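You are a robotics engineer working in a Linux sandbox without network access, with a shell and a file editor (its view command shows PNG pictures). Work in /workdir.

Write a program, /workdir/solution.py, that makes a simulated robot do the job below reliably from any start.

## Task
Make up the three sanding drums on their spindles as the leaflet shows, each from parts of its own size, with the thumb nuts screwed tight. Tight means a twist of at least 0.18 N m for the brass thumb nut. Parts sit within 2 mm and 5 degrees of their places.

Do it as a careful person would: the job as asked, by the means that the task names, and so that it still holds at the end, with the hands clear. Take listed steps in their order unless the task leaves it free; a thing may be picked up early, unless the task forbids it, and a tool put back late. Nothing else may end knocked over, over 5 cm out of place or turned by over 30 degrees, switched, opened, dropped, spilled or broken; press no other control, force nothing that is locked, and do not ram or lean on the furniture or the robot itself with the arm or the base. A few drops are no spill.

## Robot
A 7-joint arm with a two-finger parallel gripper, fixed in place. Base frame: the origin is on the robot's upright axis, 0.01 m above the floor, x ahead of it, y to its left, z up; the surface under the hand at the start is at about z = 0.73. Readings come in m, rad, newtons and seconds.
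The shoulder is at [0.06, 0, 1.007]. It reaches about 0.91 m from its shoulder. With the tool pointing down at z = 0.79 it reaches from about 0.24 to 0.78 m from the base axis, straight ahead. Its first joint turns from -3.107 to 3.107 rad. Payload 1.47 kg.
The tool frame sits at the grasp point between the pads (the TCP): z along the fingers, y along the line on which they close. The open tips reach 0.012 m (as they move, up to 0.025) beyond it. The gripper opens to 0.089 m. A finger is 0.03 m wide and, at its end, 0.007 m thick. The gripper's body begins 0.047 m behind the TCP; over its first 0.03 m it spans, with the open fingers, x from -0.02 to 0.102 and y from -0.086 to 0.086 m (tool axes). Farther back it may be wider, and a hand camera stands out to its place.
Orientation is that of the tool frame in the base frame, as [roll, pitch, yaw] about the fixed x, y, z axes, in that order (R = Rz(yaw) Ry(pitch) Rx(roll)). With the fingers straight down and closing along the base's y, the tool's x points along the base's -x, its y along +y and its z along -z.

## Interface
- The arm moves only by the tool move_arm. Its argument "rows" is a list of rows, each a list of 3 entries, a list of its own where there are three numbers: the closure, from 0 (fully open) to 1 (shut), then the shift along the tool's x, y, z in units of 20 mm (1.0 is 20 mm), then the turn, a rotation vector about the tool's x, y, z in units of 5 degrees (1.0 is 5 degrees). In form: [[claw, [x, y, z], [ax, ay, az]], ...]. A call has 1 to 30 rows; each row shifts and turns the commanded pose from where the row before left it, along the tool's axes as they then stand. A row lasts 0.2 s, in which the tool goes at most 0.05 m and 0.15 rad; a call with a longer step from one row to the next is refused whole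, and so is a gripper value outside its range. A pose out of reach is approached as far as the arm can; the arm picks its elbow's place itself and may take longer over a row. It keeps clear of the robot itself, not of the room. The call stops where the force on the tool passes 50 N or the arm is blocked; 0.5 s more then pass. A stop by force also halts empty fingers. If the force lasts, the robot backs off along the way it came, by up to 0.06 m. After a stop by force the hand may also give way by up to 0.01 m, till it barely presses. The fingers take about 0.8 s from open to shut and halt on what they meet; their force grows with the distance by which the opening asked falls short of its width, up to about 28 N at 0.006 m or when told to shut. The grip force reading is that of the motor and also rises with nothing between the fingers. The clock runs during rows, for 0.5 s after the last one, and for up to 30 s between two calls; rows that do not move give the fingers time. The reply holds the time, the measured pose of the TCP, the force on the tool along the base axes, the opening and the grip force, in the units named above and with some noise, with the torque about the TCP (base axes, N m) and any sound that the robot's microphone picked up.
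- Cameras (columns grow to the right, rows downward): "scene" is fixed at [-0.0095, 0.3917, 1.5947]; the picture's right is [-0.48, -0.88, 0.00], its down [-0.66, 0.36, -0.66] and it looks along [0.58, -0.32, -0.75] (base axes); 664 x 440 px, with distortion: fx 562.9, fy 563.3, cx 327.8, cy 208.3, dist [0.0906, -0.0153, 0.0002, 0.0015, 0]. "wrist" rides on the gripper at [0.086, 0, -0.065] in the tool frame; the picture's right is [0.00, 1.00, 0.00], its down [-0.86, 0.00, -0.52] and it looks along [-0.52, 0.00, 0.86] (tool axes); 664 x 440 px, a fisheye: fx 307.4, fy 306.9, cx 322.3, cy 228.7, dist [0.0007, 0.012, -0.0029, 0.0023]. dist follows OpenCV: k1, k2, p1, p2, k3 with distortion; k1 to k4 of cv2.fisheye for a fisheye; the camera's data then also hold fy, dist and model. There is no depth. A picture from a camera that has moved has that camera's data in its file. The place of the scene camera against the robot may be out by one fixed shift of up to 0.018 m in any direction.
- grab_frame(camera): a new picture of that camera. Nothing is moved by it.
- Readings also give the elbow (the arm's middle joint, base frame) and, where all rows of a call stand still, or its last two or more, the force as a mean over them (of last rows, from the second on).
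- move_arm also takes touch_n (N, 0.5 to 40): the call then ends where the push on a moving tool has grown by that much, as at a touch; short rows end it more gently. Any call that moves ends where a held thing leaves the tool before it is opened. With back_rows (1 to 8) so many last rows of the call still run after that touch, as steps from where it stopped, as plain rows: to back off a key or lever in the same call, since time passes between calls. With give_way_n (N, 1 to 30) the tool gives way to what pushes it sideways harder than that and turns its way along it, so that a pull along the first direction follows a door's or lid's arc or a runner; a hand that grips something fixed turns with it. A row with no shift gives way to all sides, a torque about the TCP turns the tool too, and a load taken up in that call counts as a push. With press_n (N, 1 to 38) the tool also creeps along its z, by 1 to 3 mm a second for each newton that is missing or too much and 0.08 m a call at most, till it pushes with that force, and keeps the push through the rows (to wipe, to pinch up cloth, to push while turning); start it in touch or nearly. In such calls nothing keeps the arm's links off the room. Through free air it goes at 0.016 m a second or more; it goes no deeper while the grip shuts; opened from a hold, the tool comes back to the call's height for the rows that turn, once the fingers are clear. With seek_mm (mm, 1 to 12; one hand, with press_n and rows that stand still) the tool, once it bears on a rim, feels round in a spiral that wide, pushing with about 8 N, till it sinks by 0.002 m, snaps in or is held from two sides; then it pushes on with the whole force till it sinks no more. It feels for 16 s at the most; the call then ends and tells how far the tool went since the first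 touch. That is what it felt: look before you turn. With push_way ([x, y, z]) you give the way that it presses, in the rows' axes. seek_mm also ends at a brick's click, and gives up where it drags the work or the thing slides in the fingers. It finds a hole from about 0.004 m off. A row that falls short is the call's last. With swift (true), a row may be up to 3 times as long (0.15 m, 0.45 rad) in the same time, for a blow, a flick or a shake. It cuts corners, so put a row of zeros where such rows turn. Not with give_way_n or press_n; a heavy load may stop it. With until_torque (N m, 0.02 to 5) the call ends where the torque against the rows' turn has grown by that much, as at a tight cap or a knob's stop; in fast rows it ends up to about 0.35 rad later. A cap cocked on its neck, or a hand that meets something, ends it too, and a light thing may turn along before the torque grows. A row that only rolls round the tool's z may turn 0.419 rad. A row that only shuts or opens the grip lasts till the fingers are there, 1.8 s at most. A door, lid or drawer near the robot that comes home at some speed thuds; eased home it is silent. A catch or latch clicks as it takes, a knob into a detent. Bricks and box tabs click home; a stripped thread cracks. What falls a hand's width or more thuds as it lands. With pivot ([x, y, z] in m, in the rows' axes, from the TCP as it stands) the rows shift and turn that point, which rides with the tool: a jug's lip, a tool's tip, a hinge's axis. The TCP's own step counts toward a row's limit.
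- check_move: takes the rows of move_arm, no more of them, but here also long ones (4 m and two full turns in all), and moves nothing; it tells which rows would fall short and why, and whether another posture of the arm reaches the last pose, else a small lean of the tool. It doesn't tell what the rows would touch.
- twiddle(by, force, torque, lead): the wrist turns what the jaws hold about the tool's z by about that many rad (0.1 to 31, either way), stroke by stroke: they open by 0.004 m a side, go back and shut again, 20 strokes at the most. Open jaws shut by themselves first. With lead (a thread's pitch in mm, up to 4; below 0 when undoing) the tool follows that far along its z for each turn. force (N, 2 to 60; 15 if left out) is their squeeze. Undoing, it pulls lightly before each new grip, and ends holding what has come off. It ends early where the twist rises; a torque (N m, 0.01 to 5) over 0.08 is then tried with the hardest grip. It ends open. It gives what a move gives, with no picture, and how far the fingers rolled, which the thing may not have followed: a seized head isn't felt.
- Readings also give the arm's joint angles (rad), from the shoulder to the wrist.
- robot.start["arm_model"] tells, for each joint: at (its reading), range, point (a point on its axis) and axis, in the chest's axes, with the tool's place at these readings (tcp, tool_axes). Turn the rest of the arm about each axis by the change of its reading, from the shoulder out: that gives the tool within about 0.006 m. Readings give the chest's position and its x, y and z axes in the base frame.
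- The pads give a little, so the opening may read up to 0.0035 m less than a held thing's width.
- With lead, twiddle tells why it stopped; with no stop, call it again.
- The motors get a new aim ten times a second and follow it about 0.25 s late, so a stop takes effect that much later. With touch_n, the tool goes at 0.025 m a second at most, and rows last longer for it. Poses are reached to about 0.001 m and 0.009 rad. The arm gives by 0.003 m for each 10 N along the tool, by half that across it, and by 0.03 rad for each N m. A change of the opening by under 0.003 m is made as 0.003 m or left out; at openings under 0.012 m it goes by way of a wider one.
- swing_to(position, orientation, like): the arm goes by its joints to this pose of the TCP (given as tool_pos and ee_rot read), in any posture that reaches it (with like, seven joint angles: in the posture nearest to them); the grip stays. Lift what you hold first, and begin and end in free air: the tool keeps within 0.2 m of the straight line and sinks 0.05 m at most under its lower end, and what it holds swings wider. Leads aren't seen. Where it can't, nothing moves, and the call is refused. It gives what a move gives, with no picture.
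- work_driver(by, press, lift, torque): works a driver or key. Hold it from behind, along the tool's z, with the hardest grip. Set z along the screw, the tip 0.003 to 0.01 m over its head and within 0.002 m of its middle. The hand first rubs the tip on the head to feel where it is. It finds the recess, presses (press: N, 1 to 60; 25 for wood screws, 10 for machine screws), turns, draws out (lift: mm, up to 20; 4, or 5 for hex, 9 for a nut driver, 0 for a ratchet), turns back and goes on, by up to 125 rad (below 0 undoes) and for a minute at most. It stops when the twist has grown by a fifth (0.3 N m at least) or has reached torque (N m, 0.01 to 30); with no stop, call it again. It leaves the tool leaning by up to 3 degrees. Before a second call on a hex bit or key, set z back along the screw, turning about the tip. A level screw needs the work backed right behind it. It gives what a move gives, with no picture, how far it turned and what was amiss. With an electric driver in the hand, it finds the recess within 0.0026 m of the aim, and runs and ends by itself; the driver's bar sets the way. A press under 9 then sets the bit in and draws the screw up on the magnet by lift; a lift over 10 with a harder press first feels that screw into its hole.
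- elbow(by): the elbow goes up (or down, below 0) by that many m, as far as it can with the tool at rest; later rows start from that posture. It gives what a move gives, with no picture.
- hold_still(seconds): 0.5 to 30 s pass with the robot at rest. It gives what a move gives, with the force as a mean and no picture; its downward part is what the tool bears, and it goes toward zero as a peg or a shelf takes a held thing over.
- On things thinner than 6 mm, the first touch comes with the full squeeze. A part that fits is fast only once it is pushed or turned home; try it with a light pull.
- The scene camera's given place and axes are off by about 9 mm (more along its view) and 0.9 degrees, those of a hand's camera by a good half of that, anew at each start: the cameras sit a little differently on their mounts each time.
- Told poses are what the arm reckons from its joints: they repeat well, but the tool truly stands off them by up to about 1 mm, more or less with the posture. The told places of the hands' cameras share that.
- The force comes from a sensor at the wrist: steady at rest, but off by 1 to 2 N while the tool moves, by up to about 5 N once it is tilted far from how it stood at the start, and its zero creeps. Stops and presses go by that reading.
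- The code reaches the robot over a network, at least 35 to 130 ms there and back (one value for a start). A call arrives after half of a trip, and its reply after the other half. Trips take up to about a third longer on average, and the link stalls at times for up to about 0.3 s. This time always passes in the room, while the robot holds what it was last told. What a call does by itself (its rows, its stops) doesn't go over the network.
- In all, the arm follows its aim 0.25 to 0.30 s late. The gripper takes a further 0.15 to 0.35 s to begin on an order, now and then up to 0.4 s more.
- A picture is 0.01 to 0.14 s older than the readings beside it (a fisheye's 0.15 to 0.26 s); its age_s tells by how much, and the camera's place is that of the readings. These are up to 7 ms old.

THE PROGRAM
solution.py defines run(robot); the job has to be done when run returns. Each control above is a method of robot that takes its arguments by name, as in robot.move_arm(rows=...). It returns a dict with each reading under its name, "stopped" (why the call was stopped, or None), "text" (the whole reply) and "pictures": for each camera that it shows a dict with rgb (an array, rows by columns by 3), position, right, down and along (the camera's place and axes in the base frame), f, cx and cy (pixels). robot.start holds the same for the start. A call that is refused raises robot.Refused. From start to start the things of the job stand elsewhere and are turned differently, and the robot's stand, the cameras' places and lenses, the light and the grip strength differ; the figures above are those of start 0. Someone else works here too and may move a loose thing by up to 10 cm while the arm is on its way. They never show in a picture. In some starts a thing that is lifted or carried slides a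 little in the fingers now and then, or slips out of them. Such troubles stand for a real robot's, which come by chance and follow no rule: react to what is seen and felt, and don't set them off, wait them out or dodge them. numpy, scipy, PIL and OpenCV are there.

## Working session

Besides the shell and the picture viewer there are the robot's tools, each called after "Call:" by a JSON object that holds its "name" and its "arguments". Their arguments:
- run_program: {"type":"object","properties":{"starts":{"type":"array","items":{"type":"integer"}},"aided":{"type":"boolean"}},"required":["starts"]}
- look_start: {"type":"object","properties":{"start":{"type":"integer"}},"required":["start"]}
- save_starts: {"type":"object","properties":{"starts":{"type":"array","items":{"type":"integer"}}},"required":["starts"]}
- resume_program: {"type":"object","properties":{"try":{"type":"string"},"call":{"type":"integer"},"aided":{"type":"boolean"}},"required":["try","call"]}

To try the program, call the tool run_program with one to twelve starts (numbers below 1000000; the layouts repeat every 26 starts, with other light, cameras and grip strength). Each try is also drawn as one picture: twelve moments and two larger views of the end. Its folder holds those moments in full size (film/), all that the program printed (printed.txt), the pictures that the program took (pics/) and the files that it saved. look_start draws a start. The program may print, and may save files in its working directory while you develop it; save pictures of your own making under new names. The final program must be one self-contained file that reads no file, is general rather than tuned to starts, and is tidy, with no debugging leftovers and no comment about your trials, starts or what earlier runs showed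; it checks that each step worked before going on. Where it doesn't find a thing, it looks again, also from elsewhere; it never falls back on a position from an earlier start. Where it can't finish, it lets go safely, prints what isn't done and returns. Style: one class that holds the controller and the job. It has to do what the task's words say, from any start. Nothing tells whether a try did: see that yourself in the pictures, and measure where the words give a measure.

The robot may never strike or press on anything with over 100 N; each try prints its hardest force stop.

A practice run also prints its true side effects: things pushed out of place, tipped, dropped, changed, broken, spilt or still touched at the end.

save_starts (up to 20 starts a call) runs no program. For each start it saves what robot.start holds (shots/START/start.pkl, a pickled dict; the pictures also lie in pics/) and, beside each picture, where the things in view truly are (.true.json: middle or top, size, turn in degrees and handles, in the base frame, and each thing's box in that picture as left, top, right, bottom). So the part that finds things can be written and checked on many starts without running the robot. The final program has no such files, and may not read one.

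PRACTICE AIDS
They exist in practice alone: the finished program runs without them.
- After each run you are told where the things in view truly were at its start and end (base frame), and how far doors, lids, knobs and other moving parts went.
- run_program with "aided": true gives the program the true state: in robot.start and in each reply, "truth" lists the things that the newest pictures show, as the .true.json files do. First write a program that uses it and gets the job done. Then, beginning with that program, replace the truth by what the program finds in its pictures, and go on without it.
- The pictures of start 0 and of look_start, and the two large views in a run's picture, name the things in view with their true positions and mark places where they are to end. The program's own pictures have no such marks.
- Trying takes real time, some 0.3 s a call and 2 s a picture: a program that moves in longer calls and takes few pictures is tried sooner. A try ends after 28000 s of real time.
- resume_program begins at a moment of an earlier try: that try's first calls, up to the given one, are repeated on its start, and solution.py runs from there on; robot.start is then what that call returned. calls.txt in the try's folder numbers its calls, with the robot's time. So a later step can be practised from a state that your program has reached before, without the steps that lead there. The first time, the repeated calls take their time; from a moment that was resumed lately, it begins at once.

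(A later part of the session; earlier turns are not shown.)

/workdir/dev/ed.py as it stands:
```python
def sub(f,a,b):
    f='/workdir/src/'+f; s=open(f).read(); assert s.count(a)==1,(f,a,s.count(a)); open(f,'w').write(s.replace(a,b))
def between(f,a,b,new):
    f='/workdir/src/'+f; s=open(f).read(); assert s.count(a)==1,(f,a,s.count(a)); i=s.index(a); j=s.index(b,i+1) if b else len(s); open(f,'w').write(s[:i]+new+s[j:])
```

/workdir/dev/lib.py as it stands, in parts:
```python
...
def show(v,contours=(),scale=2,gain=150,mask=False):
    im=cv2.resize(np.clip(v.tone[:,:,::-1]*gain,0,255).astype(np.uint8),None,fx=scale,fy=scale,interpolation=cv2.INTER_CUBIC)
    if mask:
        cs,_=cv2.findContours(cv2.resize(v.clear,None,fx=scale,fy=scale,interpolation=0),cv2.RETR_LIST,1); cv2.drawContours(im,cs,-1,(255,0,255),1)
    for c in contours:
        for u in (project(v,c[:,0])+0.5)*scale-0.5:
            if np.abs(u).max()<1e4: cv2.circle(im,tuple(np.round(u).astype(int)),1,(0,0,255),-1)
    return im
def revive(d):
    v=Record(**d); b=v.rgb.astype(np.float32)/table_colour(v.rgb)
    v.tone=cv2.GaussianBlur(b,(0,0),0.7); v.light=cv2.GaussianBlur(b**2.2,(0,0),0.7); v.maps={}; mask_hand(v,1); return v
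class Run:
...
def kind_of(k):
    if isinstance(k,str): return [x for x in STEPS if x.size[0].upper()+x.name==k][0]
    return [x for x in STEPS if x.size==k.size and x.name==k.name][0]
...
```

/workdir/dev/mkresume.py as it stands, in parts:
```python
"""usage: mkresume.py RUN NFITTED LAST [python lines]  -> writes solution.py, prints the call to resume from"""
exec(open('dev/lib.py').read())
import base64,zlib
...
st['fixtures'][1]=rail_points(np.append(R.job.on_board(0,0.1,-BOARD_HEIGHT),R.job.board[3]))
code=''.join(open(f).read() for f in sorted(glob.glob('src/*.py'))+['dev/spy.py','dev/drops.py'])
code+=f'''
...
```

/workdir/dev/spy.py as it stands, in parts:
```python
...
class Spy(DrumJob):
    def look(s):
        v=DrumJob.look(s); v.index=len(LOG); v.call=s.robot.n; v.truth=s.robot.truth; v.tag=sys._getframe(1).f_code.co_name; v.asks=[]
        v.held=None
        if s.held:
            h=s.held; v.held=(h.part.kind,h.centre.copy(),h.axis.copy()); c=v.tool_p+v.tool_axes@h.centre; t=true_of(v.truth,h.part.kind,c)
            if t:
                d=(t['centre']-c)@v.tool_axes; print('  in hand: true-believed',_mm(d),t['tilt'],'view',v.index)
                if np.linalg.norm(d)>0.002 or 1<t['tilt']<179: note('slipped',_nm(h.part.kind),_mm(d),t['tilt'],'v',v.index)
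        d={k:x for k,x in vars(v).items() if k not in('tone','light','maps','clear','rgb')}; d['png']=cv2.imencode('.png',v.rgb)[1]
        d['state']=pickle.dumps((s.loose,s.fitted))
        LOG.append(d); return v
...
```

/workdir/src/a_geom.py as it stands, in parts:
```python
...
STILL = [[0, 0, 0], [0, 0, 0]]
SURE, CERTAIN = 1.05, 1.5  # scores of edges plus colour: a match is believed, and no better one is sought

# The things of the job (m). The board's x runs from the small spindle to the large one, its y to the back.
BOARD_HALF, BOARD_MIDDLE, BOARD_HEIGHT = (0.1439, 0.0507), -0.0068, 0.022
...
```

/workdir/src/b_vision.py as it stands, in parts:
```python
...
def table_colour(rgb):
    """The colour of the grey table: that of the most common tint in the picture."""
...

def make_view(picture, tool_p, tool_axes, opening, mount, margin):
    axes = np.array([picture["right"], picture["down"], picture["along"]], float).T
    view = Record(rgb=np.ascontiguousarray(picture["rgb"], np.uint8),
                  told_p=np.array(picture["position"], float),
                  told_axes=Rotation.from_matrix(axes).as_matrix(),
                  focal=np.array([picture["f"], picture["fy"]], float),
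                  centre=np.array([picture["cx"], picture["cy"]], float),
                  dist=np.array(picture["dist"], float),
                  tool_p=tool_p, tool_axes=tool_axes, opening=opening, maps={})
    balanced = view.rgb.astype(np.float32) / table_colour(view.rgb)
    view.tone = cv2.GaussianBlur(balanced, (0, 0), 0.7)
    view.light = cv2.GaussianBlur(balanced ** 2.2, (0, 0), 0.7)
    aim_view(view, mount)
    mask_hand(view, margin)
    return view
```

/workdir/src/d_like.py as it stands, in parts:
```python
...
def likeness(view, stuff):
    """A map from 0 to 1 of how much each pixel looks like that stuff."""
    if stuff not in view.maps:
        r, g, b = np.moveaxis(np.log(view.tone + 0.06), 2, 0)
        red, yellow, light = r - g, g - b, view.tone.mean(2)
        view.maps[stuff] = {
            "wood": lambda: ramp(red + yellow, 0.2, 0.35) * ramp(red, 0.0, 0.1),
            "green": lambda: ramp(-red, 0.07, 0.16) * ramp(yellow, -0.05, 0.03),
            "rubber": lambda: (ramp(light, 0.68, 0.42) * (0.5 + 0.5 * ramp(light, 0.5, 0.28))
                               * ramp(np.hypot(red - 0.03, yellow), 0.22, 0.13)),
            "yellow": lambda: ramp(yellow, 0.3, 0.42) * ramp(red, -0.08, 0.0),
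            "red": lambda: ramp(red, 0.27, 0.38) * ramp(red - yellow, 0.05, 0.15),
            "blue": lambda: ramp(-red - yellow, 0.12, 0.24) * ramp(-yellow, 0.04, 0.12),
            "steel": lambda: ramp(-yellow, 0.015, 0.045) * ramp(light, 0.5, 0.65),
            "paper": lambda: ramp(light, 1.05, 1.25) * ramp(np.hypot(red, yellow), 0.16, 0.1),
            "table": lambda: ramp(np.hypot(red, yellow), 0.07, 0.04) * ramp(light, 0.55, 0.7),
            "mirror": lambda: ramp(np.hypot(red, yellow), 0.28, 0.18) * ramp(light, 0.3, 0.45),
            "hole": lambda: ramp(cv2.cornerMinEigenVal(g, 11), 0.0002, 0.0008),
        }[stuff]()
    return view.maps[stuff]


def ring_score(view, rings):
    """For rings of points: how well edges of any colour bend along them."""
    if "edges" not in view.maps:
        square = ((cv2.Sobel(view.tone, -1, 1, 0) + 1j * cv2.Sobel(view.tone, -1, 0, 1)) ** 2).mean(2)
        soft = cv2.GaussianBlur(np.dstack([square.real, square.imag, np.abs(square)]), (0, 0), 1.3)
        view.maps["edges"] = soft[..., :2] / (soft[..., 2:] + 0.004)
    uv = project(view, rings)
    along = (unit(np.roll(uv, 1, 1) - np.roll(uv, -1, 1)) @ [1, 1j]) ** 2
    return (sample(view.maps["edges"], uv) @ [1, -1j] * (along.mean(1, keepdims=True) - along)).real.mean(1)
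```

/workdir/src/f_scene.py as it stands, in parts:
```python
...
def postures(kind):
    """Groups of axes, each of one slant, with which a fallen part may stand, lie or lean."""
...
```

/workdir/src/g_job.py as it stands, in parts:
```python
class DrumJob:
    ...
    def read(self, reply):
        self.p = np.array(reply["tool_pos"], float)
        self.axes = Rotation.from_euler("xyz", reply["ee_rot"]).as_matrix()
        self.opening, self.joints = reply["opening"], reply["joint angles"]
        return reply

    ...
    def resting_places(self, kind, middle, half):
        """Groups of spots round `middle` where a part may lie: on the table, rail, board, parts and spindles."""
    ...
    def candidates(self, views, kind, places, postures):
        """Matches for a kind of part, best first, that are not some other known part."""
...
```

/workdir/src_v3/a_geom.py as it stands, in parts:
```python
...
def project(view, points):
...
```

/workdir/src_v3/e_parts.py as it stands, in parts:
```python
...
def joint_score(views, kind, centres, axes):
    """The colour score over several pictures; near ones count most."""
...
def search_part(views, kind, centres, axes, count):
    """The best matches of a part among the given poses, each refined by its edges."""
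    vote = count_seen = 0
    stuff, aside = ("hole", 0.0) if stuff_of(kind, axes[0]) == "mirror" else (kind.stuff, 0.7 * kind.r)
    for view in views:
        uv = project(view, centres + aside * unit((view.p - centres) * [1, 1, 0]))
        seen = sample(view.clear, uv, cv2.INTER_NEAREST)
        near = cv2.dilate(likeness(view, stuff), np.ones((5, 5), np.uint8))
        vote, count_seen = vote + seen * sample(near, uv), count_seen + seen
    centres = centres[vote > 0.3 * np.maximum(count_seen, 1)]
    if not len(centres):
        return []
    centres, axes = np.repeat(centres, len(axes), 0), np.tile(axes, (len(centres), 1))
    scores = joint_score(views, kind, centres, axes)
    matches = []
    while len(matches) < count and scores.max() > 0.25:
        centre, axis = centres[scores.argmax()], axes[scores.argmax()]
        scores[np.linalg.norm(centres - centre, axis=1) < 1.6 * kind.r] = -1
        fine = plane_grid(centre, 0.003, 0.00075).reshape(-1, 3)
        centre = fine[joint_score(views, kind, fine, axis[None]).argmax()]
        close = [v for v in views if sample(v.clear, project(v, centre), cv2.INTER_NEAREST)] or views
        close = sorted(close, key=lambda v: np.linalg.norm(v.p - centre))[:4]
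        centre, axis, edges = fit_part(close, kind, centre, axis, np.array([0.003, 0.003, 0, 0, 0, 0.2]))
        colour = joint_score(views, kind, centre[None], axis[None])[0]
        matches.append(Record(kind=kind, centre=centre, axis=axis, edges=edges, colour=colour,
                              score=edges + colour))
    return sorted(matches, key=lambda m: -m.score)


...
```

View /workdir/runs/030_start109/film.png

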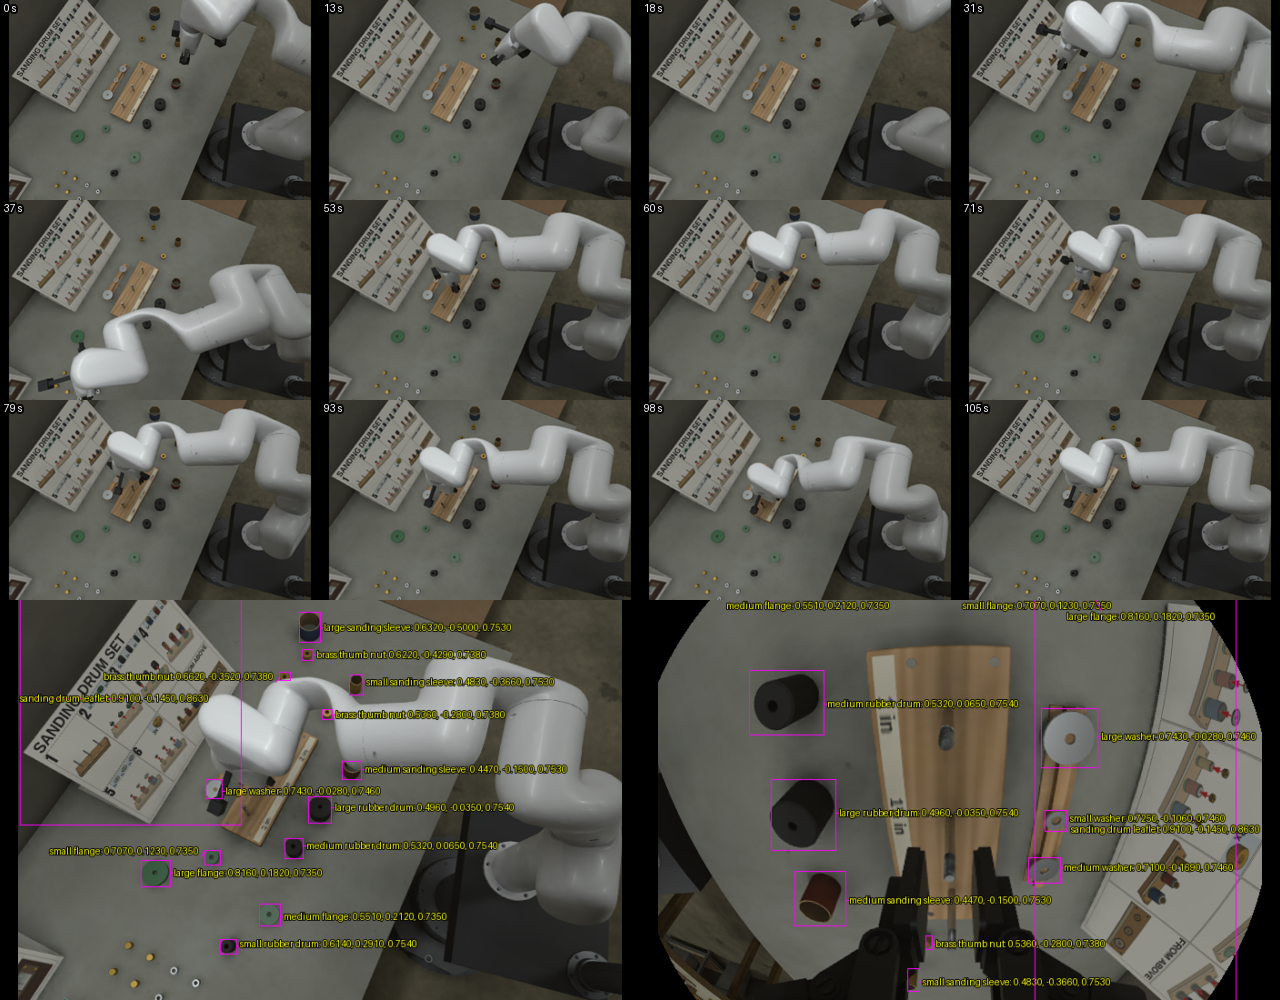

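```bash
cd /workdir && cp -r src src_v4 && cat > dev/t_mem2.py <<'E'
exec(open('dev/t_mem.py').read().split("V=[view_of")[0])
V=[view_of(d) for d in R.log[k-9:k]]; j.loose=j.first; j.fitted=[]
for p in j.loose: p.kind=kind_of(p.kind)
for name in ('Lflange','Sdrum','Lsleeve','Swasher','Snut'):
    kd=kind_of(name); p=[q for q in j.loose if q.kind is kd][0]; CERTAIN=9
    M=j.candidates(V,kd,j.resting_places(kd,j.board[:3],0.6),postures(kd)); print(name,len(M),[(round(m.score,3),round(np.linalg.norm(m.centre-p.centre)*1000,1)) for m in M[:2]],rss(),flush=True)
E
echo BEFORE; python3 dev/t_mem2.py 023_start33 | sed 's/np.float64//g'
python3 - <<'E'
exec(open('dev/ed.py').read())
sub('b_vision.py','''opening=opening, maps={})
    balanced = view.rgb.astype(np.float32) / table_colour(view.rgb)
    view.tone = cv2.GaussianBlur(balanced, (0, 0), 0.7)
    view.light = cv2.GaussianBlur(balanced ** 2.2, (0, 0), 0.7)
''','''opening=opening, stuff=None, grain=None)
    view.grey = table_colour(view.rgb)
    view.light = balanced(view, 2.2)
''')
sub('b_vision.py','def make_view(','''def balanced(view, gamma=1.0):
    """The picture, slightly smoothed, in units of the table's colour."""
    return cv2.GaussianBlur((view.rgb / view.grey) ** gamma, (0, 0), 0.7)


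def make_view(''')
sub('d_like.py','''    """A map from 0 to 1 of how much each pixel looks like that stuff."""
    if stuff not in view.maps:
        r, g, b = np.moveaxis(np.log(view.tone + 0.06), 2, 0)
        red, yellow, light = r - g, g - b, view.tone.mean(2)
        view.maps[stuff] = {''','''    """A map from 0 to 1 of how much each pixel looks like that stuff; a picture keeps only its latest map."""
    if stuff != view.stuff:
        tones = cv2.split(balanced(view))
        r, g, b = (np.log(tone + 0.06) for tone in tones)
        red, yellow, light = r - g, g - b, sum(tones) / 3
        view.stuff, view.map = stuff, {''')
sub('d_like.py','    return view.maps[stuff]','    return view.map')
between('d_like.py','    if "edges" not in view.maps:','    uv = project(view, rings)','''    if view.grain is None:
        tone = balanced(view)
        square = ((cv2.Sobel(tone, -1, 1, 0) + 1j * cv2.Sobel(tone, -1, 0, 1)) ** 2).mean(2)
        soft = cv2.GaussianBlur(np.dstack([square.real, square.imag, np.abs(square)]), (0, 0), 1.3)
        view.grain = soft[..., :2] / (soft[..., 2:] + 0.004)
''')
sub('d_like.py','view.maps["edges"]','view.grain')
sub('e_parts.py','''    scores = joint_score(views, kind, centres, axes)
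''','''    scores = np.concatenate([joint_score(views, kind, centres[k:k + BATCH], axes[k:k + BATCH])
                             for k in range(0, len(centres), BATCH)])
''')
sub('a_geom.py','''no better one is sought
''','''no better one is sought
BATCH = 2000  # poses scored at a time, which bounds the memory needed
''')
s=open('dev/lib.py').read()
s=s.replace("v.tone[:,:,::-1]","balanced(v)[:,:,::-1]").replace("v=Record(**d); b=v.rgb.astype(np.float32)/table_colour(v.rgb)","v=Record(**d); v.grey=table_colour(v.rgb)").replace("v.tone=cv2.GaussianBlur(b,(0,0),0.7); v.light=cv2.GaussianBlur(b**2.2,(0,0),0.7); v.maps={};","v.light=balanced(v,2.2); v.stuff=v.grain=None;")
open('dev/lib.py','w').write(s)
s=open('dev/spy.py').read().replace("('tone','light','maps','clear','rgb')","('light','map','grain','clear','rgb')"); open('dev/spy.py','w').write(s)
E
grep -n "\.tone\|\.maps" src/*.py; echo AFTER; python3 dev/t_mem.py 023_start33 | sed 's/np.float64//g' | sed -n '3,6p;21,23p'; python3 dev/t_mem2.py 023_start33 | sed 's/np.float64//g'
python3 - <<'E'
exec(open('dev/lib.py').read())
v=Run('023_start33')[3]; print(v.grey.dtype,v.light.dtype,likeness(v,'hole').dtype,likeness(v,'rubber').dtype)
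E
```

```text
BEFORE
imports rss 81 MB anon 39 peak 81 MB cpu 0.5
log rss 89 MB anon 47 peak 119 MB cpu 0.6
Lflange 17 [((1.848), (0.3)), ((1.158), (11.7))] rss 190 MB anon 142 peak 275 MB cpu 5.8
Sdrum 16 [((1.654), (0.2)), ((0.984), (259.8))] rss 217 MB anon 168 peak 380 MB cpu 15.2
Lsleeve 2 [((1.506), (0.8)), ((0.675), (11.9))] rss 217 MB anon 168 peak 380 MB cpu 16.6
Swasher 27 [((1.593), (0.4)), ((1.129), (4.3))] rss 455 MB anon 406 peak 2116 MB cpu 149.7
Snut 32 [((1.586), (0.5)), ((1.36), (4.7))] rss 453 MB anon 404 peak 2116 MB cpu 167.6
AFTER
views 17 rss 174 MB anon 127 peak 174 MB cpu 0.9
calibrate 0.8220979020979021 rss 205 MB anon 157 peak 205 MB cpu 3.4
find_rail rss 211 MB anon 163 peak 225 MB cpu 4.7
find_leaflet rss 213 MB anon 165 peak 225 MB cpu 5.1
search_part rss 215 MB anon 167 peak 225 MB cpu 11.9
clutter_points rss 216 MB anon 168 peak 225 MB cpu 12.2
[((0.0), (0.01)), ((0.0), (0.01)), ((0.01), (0.01)), ((0.0), (0.02)), ((0.0), (0.02)), ((0.0), (0.01)), ((0.01), (0.17)), ((0.0), (0.2)), ((0.0), (0.18)), ((0.0), (-0.0)), ((0.0), (-0.0)), ((0.0), (-0.0)), ((0.0), (0.01)), ((0.0), (0.01)), ((0.03), (0.01))]
imports rss 81 MB anon 39 peak 81 MB cpu 0.5
log rss 89 MB anon 47 peak 119 MB cpu 0.6
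Lflange 17 [((1.848), (0.3)), ((1.158), (11.7))] rss 168 MB anon 120 peak 168 MB cpu 5.5
Sdrum 16 [((1.654), (0.2)), ((0.984), (259.8))] rss 169 MB anon 121 peak 174 MB cpu 13.3
Lsleeve 2 [((1.506), (0.8)), ((0.675), (11.9))] rss 169 MB anon 121 peak 174 MB cpu 14.8
Swasher 27 [((1.593), (0.4)), ((1.129), (4.3))] rss 200 MB anon 151 peak 233 MB cpu 126.2
Snut 32 [((1.586), (0.5)), ((1.36), (4.7))] rss 200 MB anon 151 peak 233 MB cpu 143.0
float32 float32 float32 float32
```

Call:
{"name": "run_program", "arguments": {"starts": [116,117,118,119,120,121,122,123,124,125,126,127], "aided": false}}

```text
start 116: the program ran to its end; ended at 1414 s after 667 calls; force stops 0; side effects: none; picture: runs/031_start116/film.png
truly, at the start (base frame, m): small flange middle [0.359, -0.143, 0.738], turned -124.0 degrees; small rubber drum middle [0.701, -0.016, 0.757], turned 43.0 degrees; small sanding sleeve middle [0.492, -0.634, 0.756], turned 147.0 degrees; small washer middle [0.642, -0.33, 0.749], turned -98.0 degrees; medium flange middle [0.397, -0.217, 0.738], turned 139.0 degrees; medium rubber drum middle [0.593, -0.08, 0.757], turned 165.0 degrees; medium sanding sleeve middle [0.461, -0.315, 0.756], turned -16.0 degrees; medium washer middle [0.632, -0.375, 0.749], turned -101.0 degrees; large flange middle [0.463, 0.089, 0.738], turned 171.0 degrees; large rubber drum middle [0.83, -0.08, 0.757], turned 26.0 degrees; large sanding sleeve middle [0.373, -0.604, 0.756], turned 22.0 degrees; large washer middle [0.658, -0.242, 0.749], turned -101.0 degrees; brass thumb nut middle [0.482, -0.509, 0.741], turned 136.0 degrees; brass thumb nut middle [0.594, -0.733, 0.741], turned -25.0 degrees; brass thumb nut middle [0.593, -0.457, 0.741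], turned 86.0 degrees
truly, at the end (base frame, m): small flange middle [0.566, -0.194, 0.76], turned -75.0 degrees; small rubber drum middle [0.566, -0.194, 0.788], turned 73.0 degrees; small sanding sleeve middle [0.567, -0.194, 0.787], turned -125.0 degrees; medium flange middle [0.549, -0.282, 0.76], turned -155.0 degrees; medium rubber drum middle [0.549, -0.283, 0.788], turned -150.0 degrees; medium sanding sleeve middle [0.549, -0.283, 0.787], turned 29.0 degrees; medium washer middle [0.549, -0.282, 0.812], turned 53.0 degrees; large flange middle [0.53, -0.376, 0.76], turned 179.0 degrees; large rubber drum middle [0.531, -0.376, 0.788], turned 96.0 degrees; large sanding sleeve middle [0.531, -0.375, 0.787], turned 116.0 degrees; large washer middle [0.531, -0.375, 0.812], turned 34.0 degrees; brass thumb nut middle [0.566, -0.194, 0.821], turned -150.0 degrees; brass thumb nut middle [0.594, -0.733, 0.741], turned -25.0 degrees; brass thumb nut middle [0.549, -0.282, 0.821], turned 159.0 degrees
Stopped: the hand cannot get at the large nut. Not done: large nut.

start 117: the program ran to its end; ended at 1622 s after 722 calls; force stops 0; side effects: none; picture: runs/031_start117/film.png
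truly, at the start (base frame, m): small flange middle [0.705, 0.191, 0.74], turned 176.0 degrees; small rubber drum middle [0.561, 0.401, 0.758], turned -132.0 degrees; small sanding sleeve middle [0.681, -0.212, 0.758], turned 95.0 degrees; small washer middle [0.692, 0.04, 0.751], turned -91.0 degrees; medium flange middle [0.688, 0.348, 0.74], turned -100.0 degrees; medium rubber drum middle [0.441, -0.061, 0.758], turned -37.0 degrees; medium sanding sleeve middle [0.446, -0.202, 0.758], turned -2.0 degrees; medium washer middle [0.692, -0.025, 0.751], turned -91.0 degrees; large flange middle [0.456, 0.226, 0.74], turned -106.0 degrees; large rubber drum middle [0.577, 0.278, 0.758], turned 83.0 degrees; large sanding sleeve middle [0.363, -0.149, 0.758], turned 92.0 degrees; large washer middle [0.693, 0.11, 0.751], turned -91.0 degrees; brass thumb nut middle [0.801, -0.279, 0.743], turned 1.0 degrees; brass thumb nut middle [0.572, -0.131, 0.743], turned -28.0 degrees; brass thumb nut middle [0.703, -0.124, 0.743], turned 88.0 degrees
truly, at the end (base frame, m): small flange middle [0.594, 0.141, 0.762], turned 157.0 degrees; small rubber drum middle [0.593, 0.141, 0.789], turned -129.0 degrees; small sanding sleeve middle [0.594, 0.141, 0.789], turned 160.0 degrees; small washer middle [0.594, 0.141, 0.813], turned -137.0 degrees; medium flange middle [0.592, 0.051, 0.762], turned -85.0 degrees; medium rubber drum middle [0.592, 0.051, 0.789], turned 16.0 degrees; medium sanding sleeve middle [0.592, 0.051, 0.789], turned 74.0 degrees; medium washer middle [0.593, 0.05, 0.813], turned -116.0 degrees; large flange middle [0.591, -0.045, 0.762], turned -93.0 degrees; large rubber drum middle [0.592, -0.044, 0.789], turned 99.0 degrees; large sanding sleeve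 middle [0.592, -0.044, 0.789], turned 167.0 degrees; large washer middle [0.591, -0.045, 0.814], turned -135.0 degrees; brass thumb nut middle [0.591, -0.044, 0.823], turned 49.0 degrees; brass thumb nut middle [0.594, 0.141, 0.822], turned 95.0 degrees; brass thumb nut middle [0.592, 0.051, 0.822], turned 151.0 degrees
All three drums are made up. Twist borne by their nuts: small 0.28 N m, medium 0.33 N m, large 0.30 N m.

start 118: the program ran to its end; ended at 1742 s after 776 calls; force stops 0; side effects: none; picture: runs/031_start118/film.png
truly, at the start (base frame, m): small flange middle [0.471, 0.002, 0.745], turned 79.0 degrees; small rubber drum middle [0.677, 0.081, 0.763], turned -156.0 degrees; small sanding sleeve middle [0.418, -0.404, 0.763], turned -140.0 degrees; small washer middle [0.678, -0.062, 0.756], turned -96.0 degrees; medium flange middle [0.548, 0.218, 0.745], turned 78.0 degrees; medium rubber drum middle [0.73, 0.142, 0.763], turned 1.0 degrees; medium sanding sleeve middle [0.65, -0.38, 0.763], turned 158.0 degrees; medium washer middle [0.673, -0.126, 0.756], turned -97.0 degrees; large flange middle [0.47, -0.196, 0.745], turned 165.0 degrees; large rubber drum middle [0.764, 0.278, 0.763], turned 45.0 degrees; large sanding sleeve middle [0.456, -0.274, 0.763], turned -18.0 degrees; large washer middle [0.686, 0.007, 0.756], turned -96.0 degrees; brass thumb nut middle [0.471, -0.106, 0.748], turned -89.0 degrees; brass thumb nut middle [0.656, -0.239, 0.748], turned -152.0 degrees; brass thumb nut middle [0.573, -0.341, 0.748], turned 39.0 degrees; steel spacer middle [0.552, 0.404, 0.747], turned -96.0 degrees
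truly, at the end (base frame, m): small flange middle [0.589, 0.048, 0.767], turned 148.0 degrees; small rubber drum middle [0.589, 0.048, 0.794], turned -132.0 degrees; small sanding sleeve middle [0.59, 0.049, 0.794], turned -56.0 degrees; small washer middle [0.589, 0.048, 0.819], turned -146.0 degrees; medium flange middle [0.58, -0.042, 0.767], turned 92.0 degrees; medium rubber drum middle [0.58, -0.042, 0.794], turned 16.0 degrees; medium sanding sleeve middle [0.58, -0.042, 0.794], turned -128.0 degrees; medium washer middle [0.58, -0.041, 0.819], turned -136.0 degrees; large rubber drum middle [0.57, -0.136, 0.794], turned 57.0 degrees; large sanding sleeve middle [0.57, -0.135, 0.794], turned 56.0 degrees; large washer middle [0.57, -0.136, 0.819], turned -141.0 degrees; brass thumb nut middle [0.589, 0.048, 0.828], turned 102.0 degrees; brass thumb nut middle [0.58, -0.042, 0.828], turned -126.0 degrees; brass thumb nut middle [0.57, -0.136, 0.828], turned 86.0 degrees
All three drums are made up. Twist borne by their nuts: small 0.27 N m, medium 0.28 N m, large 0.25 N m.

start 119: the program ran to its end; ended at 1843 s after 854 calls; force stops 0; side effects: none; picture: runs/031_start119/film.png
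truly, at the start (base frame, m): small flange middle [0.786, 0.209, 0.754], turned 78.0 degrees; small rubber drum middle [0.494, 0.124, 0.772], turned -161.0 degrees; small sanding sleeve middle [0.613, -0.196, 0.772], turned -25.0 degrees; small washer middle [0.713, -0.025, 0.765], turned -99.0 degrees; medium flange middle [0.485, 0.06, 0.754], turned -84.0 degrees; medium rubber drum middle [0.875, 0.203, 0.772], turned 51.0 degrees; medium sanding sleeve middle [0.636, -0.351, 0.772], turned -42.0 degrees; medium washer middle [0.703, -0.077, 0.765], turned -100.0 degrees; large flange middle [0.481, 0.367, 0.754], turned 14.0 degrees; large rubber drum middle [0.718, 0.332, 0.772], turned -18.0 degrees; large sanding sleeve middle [0.531, -0.211, 0.772], turned 43.0 degrees; large washer middle [0.724, 0.045, 0.765], turned -99.0 degrees; brass thumb nut middle [0.559, -0.402, 0.757], turned 157.0 degrees; brass thumb nut middle [0.357, -0.107, 0.757], turned -111.0 degrees; brass thumb nut middle [0.507, -0.006, 0.757], turned 103.0 degrees
truly, at the end (base frame, m): small flange middle [0.63, 0.09, 0.776], turned 17.0 degrees; small rubber drum middle [0.629, 0.09, 0.803], turned -119.0 degrees; small sanding sleeve middle [0.63, 0.09, 0.803], turned -42.0 degrees; small washer middle [0.629, 0.089, 0.828], turned -144.0 degrees; medium flange middle [0.616, 0.0, 0.776], turned -108.0 degrees; medium rubber drum middle [0.616, 0.0, 0.803], turned 1.0 degrees; medium sanding sleeve middle [0.616, 0.0, 0.803], turned 25.0 degrees; medium washer middle [0.616, 0.0, 0.828], turned -138.0 degrees; large flange middle [0.601, -0.094, 0.776], turned -3.0 degrees; large rubber drum middle [0.602, -0.094, 0.803], turned -22.0 degrees; large sanding sleeve middle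 [0.602, -0.094, 0.803], turned 109.0 degrees; large washer middle [0.602, -0.094, 0.828], turned -111.0 degrees; brass thumb nut middle [0.601, -0.094, 0.837], turned -150.0 degrees; brass thumb nut middle [0.616, 0.0, 0.837], turned -69.0 degrees; brass thumb nut middle [0.629, 0.089, 0.837], turned -25.0 degrees; sanding drum leaflet middle [0.845, -0.079, 0.882], turned -100.0 degrees
All three drums are made up. Twist borne by their nuts: small 0.36 N m, medium 0.33 N m, large 0.28 N m.

start 120: the program ran to its end; ended at 1583 s after 712 calls; force stops 0; side effects: none; picture: runs/031_start120/film.png
truly, at the start (base frame, m): small flange middle [0.524, -0.048, 0.735], turned 145.0 degrees; small rubber drum middle [0.799, 0.093, 0.753], turned -132.0 degrees; small sanding sleeve middle [0.416, -0.505, 0.753], turned 35.0 degrees; small washer middle [0.692, -0.196, 0.746], turned -102.0 degrees; medium flange middle [0.751, -0.011, 0.735], turned 150.0 degrees; medium rubber drum middle [0.556, 0.17, 0.753], turned 54.0 degrees; medium sanding sleeve middle [0.718, -0.443, 0.753], turned -115.0 degrees; medium washer middle [0.677, -0.262, 0.746], turned -104.0 degrees; large flange middle [0.598, 0.059, 0.735], turned 65.0 degrees; large rubber drum middle [0.651, 0.151, 0.753], turned -65.0 degrees; large sanding sleeve middle [0.45, -0.432, 0.753], turned -104.0 degrees; large washer middle [0.706, -0.127, 0.746], turned -102.0 degrees; brass thumb nut middle [0.434, -0.099, 0.738], turned 152.0 degrees; brass thumb nut middle [0.477, -0.302, 0.738], turned 101.0 degrees; brass thumb nut middle [0.493, -0.225, 0.738], turned -67.0 degrees; sanding drum leaflet middle [0.892, -0.147, 0.863], turned -102.0 degrees
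truly, at the end (base frame, m): small flange middle [0.615, -0.077, 0.757], turned 172.0 degrees; small rubber drum middle [0.615, -0.077, 0.784], turned -112.0 degrees; small sanding sleeve middle [0.615, -0.077, 0.784], turned 150.0 degrees; small washer middle [0.615, -0.078, 0.809], turned 33.0 degrees; medium flange middle [0.596, -0.165, 0.757], turned 142.0 degrees; medium rubber drum middle [0.596, -0.165, 0.784], turned 69.0 degrees; medium sanding sleeve middle [0.597, -0.165, 0.784], turned -52.0 degrees; medium washer middle [0.596, -0.166, 0.809], turned -129.0 degrees; large flange middle [0.576, -0.258, 0.757], turned 122.0 degrees; large rubber drum middle [0.576, -0.258, 0.784], turned -43.0 degrees; large sanding sleeve middle [0.576, -0.257, 0.784], turned -25.0 degrees; large washer middle [0.577, -0.258, 0.809], turned -147.0 degrees; brass thumb nut middle [0.596, -0.166, 0.818], turned 177.0 degrees; brass thumb nut middle [0.614, -0.077, 0.818], turned -68.0 degrees; brass thumb nut middle [0.576, -0.259, 0.818], turned 134.0 degrees
All three drums are made up. Twist borne by their nuts: small 0.29 N m, medium 0.33 N m, large 0.29 N m.

start 121: the program ran to its end; ended at 1795 s after 848 calls; force stops 0; side effects: none; picture: runs/031_start121/film.png
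truly, at the start (base frame, m): small flange middle [0.479, 0.177, 0.753], turned -81.0 degrees; small rubber drum middle [0.751, 0.213, 0.771], turned -62.0 degrees; small sanding sleeve middle [0.445, -0.269, 0.771], turned -174.0 degrees; small washer middle [0.715, -0.076, 0.764], turned -96.0 degrees; medium flange middle [0.418, -0.072, 0.753], turned -164.0 degrees; medium rubber drum middle [0.663, 0.142, 0.771], turned -55.0 degrees; medium sanding sleeve middle [0.646, -0.264, 0.771], turned -20.0 degrees; medium washer middle [0.706, -0.15, 0.764], turned -93.0 degrees; large flange middle [0.74, 0.103, 0.753], turned -110.0 degrees; large rubber drum middle [0.743, 0.292, 0.771], turned -129.0 degrees; large sanding sleeve middle [0.435, -0.366, 0.771], turned 174.0 degrees; large washer middle [0.722, -0.007, 0.764], turned -96.0 degrees; brass thumb nut middle [0.674, -0.325, 0.756], turned -17.0 degrees; brass thumb nut middle [0.528, -0.082, 0.756], turned -120.0 degrees; brass thumb nut middle [0.792, -0.435, 0.756], turned 143.0 degrees
truly, at the end (base frame, m): small flange middle [0.626, 0.034, 0.775], turned -69.0 degrees; small rubber drum middle [0.626, 0.033, 0.802], turned -69.0 degrees; small sanding sleeve middle [0.626, 0.033, 0.802], turned -99.0 degrees; small washer middle [0.626, 0.034, 0.827], turned 39.0 degrees; medium flange middle [0.617, -0.056, 0.775], turned -107.0 degrees; medium rubber drum middle [0.617, -0.056, 0.802], turned -32.0 degrees; medium sanding sleeve middle [0.617, -0.056, 0.802], turned 55.0 degrees; medium washer middle [0.616, -0.056, 0.827], turned -118.0 degrees; large flange middle [0.606, -0.15, 0.775], turned -28.0 degrees; large rubber drum middle [0.606, -0.15, 0.802], turned -118.0 degrees;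 large sanding sleeve middle [0.607, -0.151, 0.802], turned -101.0 degrees; large washer middle [0.607, -0.15, 0.827], turned -142.0 degrees; brass thumb nut middle [0.616, -0.056, 0.836], turned 38.0 degrees; brass thumb nut middle [0.626, 0.034, 0.836], turned 68.0 degrees; brass thumb nut middle [0.606, -0.15, 0.836], turned -88.0 degrees
All three drums are made up. Twist borne by their nuts: small 0.27 N m, medium 0.29 N m, large 0.32 N m.

start 122: the program ran to its end; ended at 1529 s after 704 calls; force stops 0; side effects: none; picture: runs/031_start122/film.png
truly, at the start (base frame, m): small flange middle [0.429, 0.273, 0.748], turned -71.0 degrees; small rubber drum middle [0.759, 0.4, 0.766], turned 109.0 degrees; small sanding sleeve middle [0.769, -0.285, 0.766], turned 92.0 degrees; small washer middle [0.697, 0.079, 0.759], turned -86.0 degrees; medium flange middle [0.394, 0.205, 0.748], turned -60.0 degrees; medium rubber drum middle [0.354, 0.316, 0.766], turned 37.0 degrees; medium sanding sleeve middle [0.673, -0.124, 0.766], turned -174.0 degrees; medium washer middle [0.701, 0.014, 0.759], turned -86.0 degrees; large flange middle [0.473, 0.073, 0.748], turned 90.0 degrees; large rubber drum middle [0.651, 0.358, 0.766], turned 106.0 degrees; large sanding sleeve middle [0.351, -0.206, 0.766], turned -38.0 degrees; large washer middle [0.692, 0.149, 0.759], turned -86.0 degrees; brass thumb nut middle [0.52, -0.09, 0.751], turned 138.0 degrees; brass thumb nut middle [0.696, -0.182, 0.751], turned -38.0 degrees; brass thumb nut middle [0.625, -0.289, 0.751], turned -20.0 degrees
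truly, at the end (base frame, m): small flange middle [0.59, 0.172, 0.77], turned -36.0 degrees; small rubber drum middle [0.59, 0.172, 0.797], turned 149.0 degrees; small sanding sleeve middle [0.59, 0.172, 0.797], turned 163.0 degrees; small washer middle [0.59, 0.172, 0.821], turned -132.0 degrees; medium flange middle [0.597, 0.082, 0.77], turned -47.0 degrees; medium rubber drum middle [0.597, 0.082, 0.797], turned 40.0 degrees; medium sanding sleeve middle [0.597, 0.082, 0.797], turned -99.0 degrees; medium washer middle [0.596, 0.082, 0.821], turned -111.0 degrees; large flange middle [0.603, -0.012, 0.77], turned 105.0 degrees; large rubber drum middle [0.603, -0.012, 0.797], turned 121.0 degrees; large sanding sleeve middle [0.603, -0.013, 0.797], turned 47.0 degrees; large washer middle [0.603, -0.012, 0.821], turned -131.0 degrees; brass thumb nut middle [0.59, 0.172, 0.83], turned -50.0 degrees; brass thumb nut middle [0.603, -0.013, 0.83], turned 7.0 degrees; brass thumb nut middle [0.596, 0.082, 0.83], turned 43.0 degrees
All three drums are made up. Twist borne by their nuts: small 0.26 N m, medium 0.28 N m, large 0.30 N m.

start 123: the program ran to its end; ended at 1769 s after 787 calls; force stops 0; side effects: none; picture: runs/031_start123/film.png
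truly, at the start (base frame, m): small flange middle [0.497, 0.386, 0.752], turned 23.0 degrees; small rubber drum middle [0.488, 0.259, 0.771], turned -62.0 degrees; small sanding sleeve middle [0.629, -0.143, 0.77], turned -62.0 degrees; small washer middle [0.718, 0.177, 0.763], turned -84.0 degrees; medium flange middle [0.521, 0.147, 0.752], turned -180.0 degrees; medium rubber drum middle [0.651, 0.369, 0.771], turned 97.0 degrees; medium sanding sleeve middle [0.715, -0.018, 0.77], turned -3.0 degrees; medium washer middle [0.723, 0.126, 0.763], turned -89.0 degrees; large flange middle [0.345, 0.345, 0.752], turned 125.0 degrees; large rubber drum middle [0.651, 0.436, 0.771], turned -2.0 degrees; large sanding sleeve middle [0.574, -0.079, 0.77], turned -73.0 degrees; large washer middle [0.71, 0.247, 0.763], turned -84.0 degrees; brass thumb nut middle [0.53, 0.029, 0.755], turned -61.0 degrees; brass thumb nut middle [0.781, -0.142, 0.755], turned 109.0 degrees; brass thumb nut middle [0.497, 0.089, 0.755], turned 81.0 degrees
truly, at the end (base frame, m): small flange middle [0.608, 0.266, 0.774], turned 39.0 degrees; small rubber drum middle [0.607, 0.266, 0.802], turned -49.0 degrees; small sanding sleeve middle [0.607, 0.265, 0.801], turned -1.0 degrees; small washer middle [0.607, 0.266, 0.826], turned -131.0 degrees; medium flange middle [0.617, 0.176, 0.774], turned -121.0 degrees; medium rubber drum middle [0.618, 0.176, 0.802], turned 62.0 degrees; medium sanding sleeve middle [0.618, 0.176, 0.801], turned 51.0 degrees; medium washer middle [0.618, 0.176, 0.826], turned -129.0 degrees; large flange middle [0.628, 0.082, 0.774], turned 129.0 degrees; large rubber drum middle [0.628, 0.081, 0.802], turned 17.0 degrees; large sanding sleeve middle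 [0.629, 0.082, 0.801], turned -8.0 degrees; large washer middle [0.628, 0.081, 0.826], turned -129.0 degrees; brass thumb nut middle [0.617, 0.176, 0.835], turned -22.0 degrees; brass thumb nut middle [0.628, 0.082, 0.835], turned 174.0 degrees; brass thumb nut middle [0.607, 0.265, 0.835], turned 62.0 degrees
All three drums are made up. Twist borne by their nuts: small 0.26 N m, medium 0.31 N m, large 0.27 N m.

start 124: the program ran to its end; ended at 1870 s after 839 calls; force stops 0; side effects: none; picture: runs/031_start124/film.png
truly, at the start (base frame, m): small flange middle [0.725, -0.17, 0.737], turned 36.0 degrees; small rubber drum middle [0.813, -0.402, 0.755], turned -111.0 degrees; small sanding sleeve middle [0.416, -0.642, 0.755], turned 39.0 degrees; small washer middle [0.503, -0.525, 0.748], turned -144.0 degrees; medium flange middle [0.654, -0.146, 0.737], turned -74.0 degrees; medium rubber drum middle [0.57, -0.28, 0.755], turned -2.0 degrees; medium sanding sleeve middle [0.284, -0.339, 0.755], turned 126.0 degrees; medium washer middle [0.464, -0.556, 0.748], turned -146.0 degrees; large flange middle [0.651, -0.424, 0.737], turned 169.0 degrees; large rubber drum middle [0.688, -0.234, 0.755], turned -52.0 degrees; large sanding sleeve middle [0.261, -0.762, 0.755], turned 58.0 degrees; large washer middle [0.559, -0.484, 0.748], turned -144.0 degrees; brass thumb nut middle [0.157, -0.443, 0.74], turned 26.0 degrees; brass thumb nut middle [0.474, -0.612, 0.74], turned 10.0 degrees; brass thumb nut middle [0.336, -0.65, 0.74], turned 176.0 degrees
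truly, at the end (base frame, m): small flange middle [0.525, -0.385, 0.759], turned -1.0 degrees; small rubber drum middle [0.525, -0.385, 0.786], turned -93.0 degrees; small sanding sleeve middle [0.526, -0.385, 0.786], turned 90.0 degrees; small washer middle [0.525, -0.386, 0.811], turned 169.0 degrees; medium flange middle [0.453, -0.439, 0.759], turned -59.0 degrees; medium rubber drum middle [0.452, -0.439, 0.786], turned -28.0 degrees; medium sanding sleeve middle [0.453, -0.439, 0.786], turned 170.0 degrees; medium washer middle [0.452, -0.438, 0.811], turned -7.0 degrees; large flange middle [0.375, -0.494, 0.759], turned -127.0 degrees; large rubber drum middle [0.375, -0.494, 0.786], turned -52.0 degrees; large sanding sleeve middle [0.375, -0.493, 0.786], turned 118.0 degrees; large washer middle [0.375, -0.494, 0.811], turned 171.0 degrees; brass thumb nut middle [0.375, -0.495, 0.82], turned 75.0 degrees; brass thumb nut middle [0.525, -0.386, 0.82], turned 81.0 degrees; brass thumb nut middle [0.452, -0.439, 0.82], turned -131.0 degrees
All three drums are made up. Twist borne by their nuts: small 0.27 N m, medium 0.28 N m, large 0.27 N m.

start 125: the program ran to its end; ended at 1803 s after 864 calls; force stops 0; side effects: none; picture: runs/031_start125/film.png
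truly, at the start (base frame, m): small flange middle [0.515, 0.053, 0.749], turned -54.0 degrees; small rubber drum middle [0.843, 0.146, 0.767], turned 53.0 degrees; small sanding sleeve middle [0.697, -0.359, 0.767], turned 9.0 degrees; small washer middle [0.725, -0.07, 0.76], turned -103.0 degrees; medium flange middle [0.765, 0.189, 0.749], turned -134.0 degrees; medium rubber drum middle [0.509, 0.21, 0.767], turned -133.0 degrees; medium sanding sleeve middle [0.618, -0.351, 0.767], turned 21.0 degrees; medium washer middle [0.715, -0.115, 0.76], turned -104.0 degrees; large flange middle [0.6, 0.178, 0.749], turned 176.0 degrees; large rubber drum middle [0.682, 0.256, 0.767], turned 152.0 degrees; large sanding sleeve middle [0.48, -0.045, 0.767], turned -138.0 degrees; large washer middle [0.741, -0.001, 0.76], turned -103.0 degrees; brass thumb nut middle [0.664, -0.276, 0.752], turned 24.0 degrees; brass thumb nut middle [0.57, -0.241, 0.752], turned 0.0 degrees; brass thumb nut middle [0.804, -0.017, 0.752], turned -78.0 degrees
truly, at the end (base frame, m): small flange middle [0.651, 0.05, 0.771], turned -41.0 degrees; small rubber drum middle [0.651, 0.051, 0.798], turned 74.0 degrees; small sanding sleeve middle [0.651, 0.051, 0.798], turned 67.0 degrees; small washer middle [0.651, 0.051, 0.823], turned -149.0 degrees; medium flange middle [0.63, -0.036, 0.771], turned -81.0 degrees; medium rubber drum middle [0.63, -0.037, 0.798], turned -130.0 degrees; medium sanding sleeve middle [0.63, -0.037, 0.798], turned 87.0 degrees; medium washer middle [0.63, -0.036, 0.823], turned -143.0 degrees; large flange middle [0.607, -0.129, 0.771], turned 173.0 degrees; large rubber drum middle [0.607, -0.129, 0.798], turned 157.0 degrees; large sanding sleeve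 middle [0.607, -0.129, 0.798], turned -103.0 degrees; large washer middle [0.608, -0.129, 0.823], turned -150.0 degrees; brass thumb nut middle [0.608, -0.129, 0.832], turned 60.0 degrees; brass thumb nut middle [0.651, 0.051, 0.832], turned 42.0 degrees; brass thumb nut middle [0.63, -0.037, 0.832], turned 33.0 degrees
All three drums are made up. Twist borne by their nuts: small 0.27 N m, medium 0.30 N m, large 0.36 N m.

start 126: the program ran to its end; ended at 1596 s after 720 calls; force stops 0; side effects: none; picture: runs/031_start126/film.png
truly, at the start (base frame, m): small flange middle [0.464, 0.52, 0.739], turned -99.0 degrees; small rubber drum middle [0.74, 0.445, 0.758], turned 127.0 degrees; small sanding sleeve middle [0.579, -0.043, 0.757], turned 43.0 degrees; small washer middle [0.734, 0.194, 0.75], turned -82.0 degrees; medium flange middle [0.69, 0.555, 0.739], turned 131.0 degrees; medium rubber drum middle [0.614, 0.468, 0.758], turned -156.0 degrees; medium sanding sleeve middle [0.492, -0.01, 0.757], turned -15.0 degrees; medium washer middle [0.743, 0.126, 0.75], turned -83.0 degrees; large flange middle [0.331, 0.359, 0.739], turned 4.0 degrees; large rubber drum middle [0.48, 0.223, 0.758], turned -131.0 degrees; large sanding sleeve middle [0.492, 0.13, 0.757], turned -177.0 degrees; large washer middle [0.724, 0.264, 0.75], turned -82.0 degrees; brass thumb nut middle [0.725, -0.211, 0.742], turned -81.0 degrees; brass thumb nut middle [0.502, -0.095, 0.742], turned -16.0 degrees; brass thumb nut middle [0.613, -0.106, 0.742], turned 22.0 degrees
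truly, at the end (base frame, m): small flange middle [0.62, 0.279, 0.761], turned -90.0 degrees; small rubber drum middle [0.621, 0.279, 0.789], turned 152.0 degrees; small sanding sleeve middle [0.621, 0.279, 0.788], turned 98.0 degrees; small washer middle [0.62, 0.279, 0.813], turned -128.0 degrees; medium flange middle [0.633, 0.189, 0.761], turned 160.0 degrees; medium rubber drum middle [0.634, 0.19, 0.789], turned -139.0 degrees; medium sanding sleeve middle [0.634, 0.19, 0.788], turned 40.0 degrees; medium washer middle [0.633, 0.19, 0.813], turned -109.0 degrees; large flange middle [0.647, 0.096, 0.761], turned -6.0 degrees; large rubber drum middle [0.647, 0.096, 0.789], turned -127.0 degrees; large sanding sleeve middle [0.647, 0.096, 0.788], turned -140.0 degrees; large washer middle [0.647, 0.096, 0.813], turned -127.0 degrees; brass thumb nut middle [0.647, 0.096, 0.822], turned -25.0 degrees; brass thumb nut middle [0.62, 0.279, 0.822], turned 36.0 degrees; brass thumb nut middle [0.633, 0.19, 0.822], turned 70.0 degrees
All three drums are made up. Twist borne by their nuts: small 0.30 N m, medium 0.28 N m, large 0.26 N m.

start 127: the program ran to its end; ended at 1707 s after 808 calls; force stops 0; side effects: none; picture: runs/031_start127/film.png
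truly, at the start (base frame, m): small flange middle [0.75, 0.363, 0.743], turned -81.0 degrees; small rubber drum middle [0.463, 0.441, 0.761], turned 11.0 degrees; small sanding sleeve middle [0.705, -0.333, 0.761], turned -135.0 degrees; small washer middle [0.737, 0.082, 0.754], turned -82.0 degrees; medium flange middle [0.473, 0.233, 0.743], turned -88.0 degrees; medium rubber drum middle [0.648, 0.291, 0.761], turned 172.0 degrees; medium sanding sleeve middle [0.554, -0.365, 0.761], turned 173.0 degrees; medium washer middle [0.746, 0.02, 0.754], turned -82.0 degrees; large flange middle [0.641, 0.382, 0.743], turned 111.0 degrees; large rubber drum middle [0.468, 0.091, 0.761], turned 146.0 degrees; large sanding sleeve middle [0.51, -0.201, 0.761], turned -63.0 degrees; large washer middle [0.728, 0.154, 0.754], turned -82.0 degrees; brass thumb nut middle [0.728, -0.186, 0.746], turned 168.0 degrees; brass thumb nut middle [0.763, -0.068, 0.746], turned -31.0 degrees; brass thumb nut middle [0.55, 0.018, 0.746], turned -110.0 degrees
truly, at the end (base frame, m): small flange middle [0.625, 0.171, 0.765], turned -27.0 degrees; small rubber drum middle [0.625, 0.171, 0.792], turned 18.0 degrees; small sanding sleeve middle [0.625, 0.171, 0.792], turned -99.0 degrees; small washer middle [0.625, 0.17, 0.817], turned 52.0 degrees; medium flange middle [0.638, 0.081, 0.765], turned -62.0 degrees; medium rubber drum middle [0.638, 0.081, 0.792], turned -162.0 degrees; medium sanding sleeve middle [0.637, 0.081, 0.792], turned -101.0 degrees; medium washer middle [0.638, 0.081, 0.817], turned -107.0 degrees; large flange middle [0.65, -0.014, 0.765], turned 115.0 degrees; large rubber drum middle [0.65, -0.014, 0.792], turned -165.0 degrees; large sanding sleeve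 middle [0.65, -0.014, 0.792], turned 13.0 degrees; large washer middle [0.65, -0.013, 0.817], turned -128.0 degrees; brass thumb nut middle [0.637, 0.081, 0.826], turned -156.0 degrees; brass thumb nut middle [0.65, -0.013, 0.826], turned 35.0 degrees; brass thumb nut middle [0.625, 0.17, 0.826], turned 83.0 degrees
All three drums are made up. Twist borne by their nuts: small 0.35 N m, medium 0.26 N m, large 0.27 N m.
```

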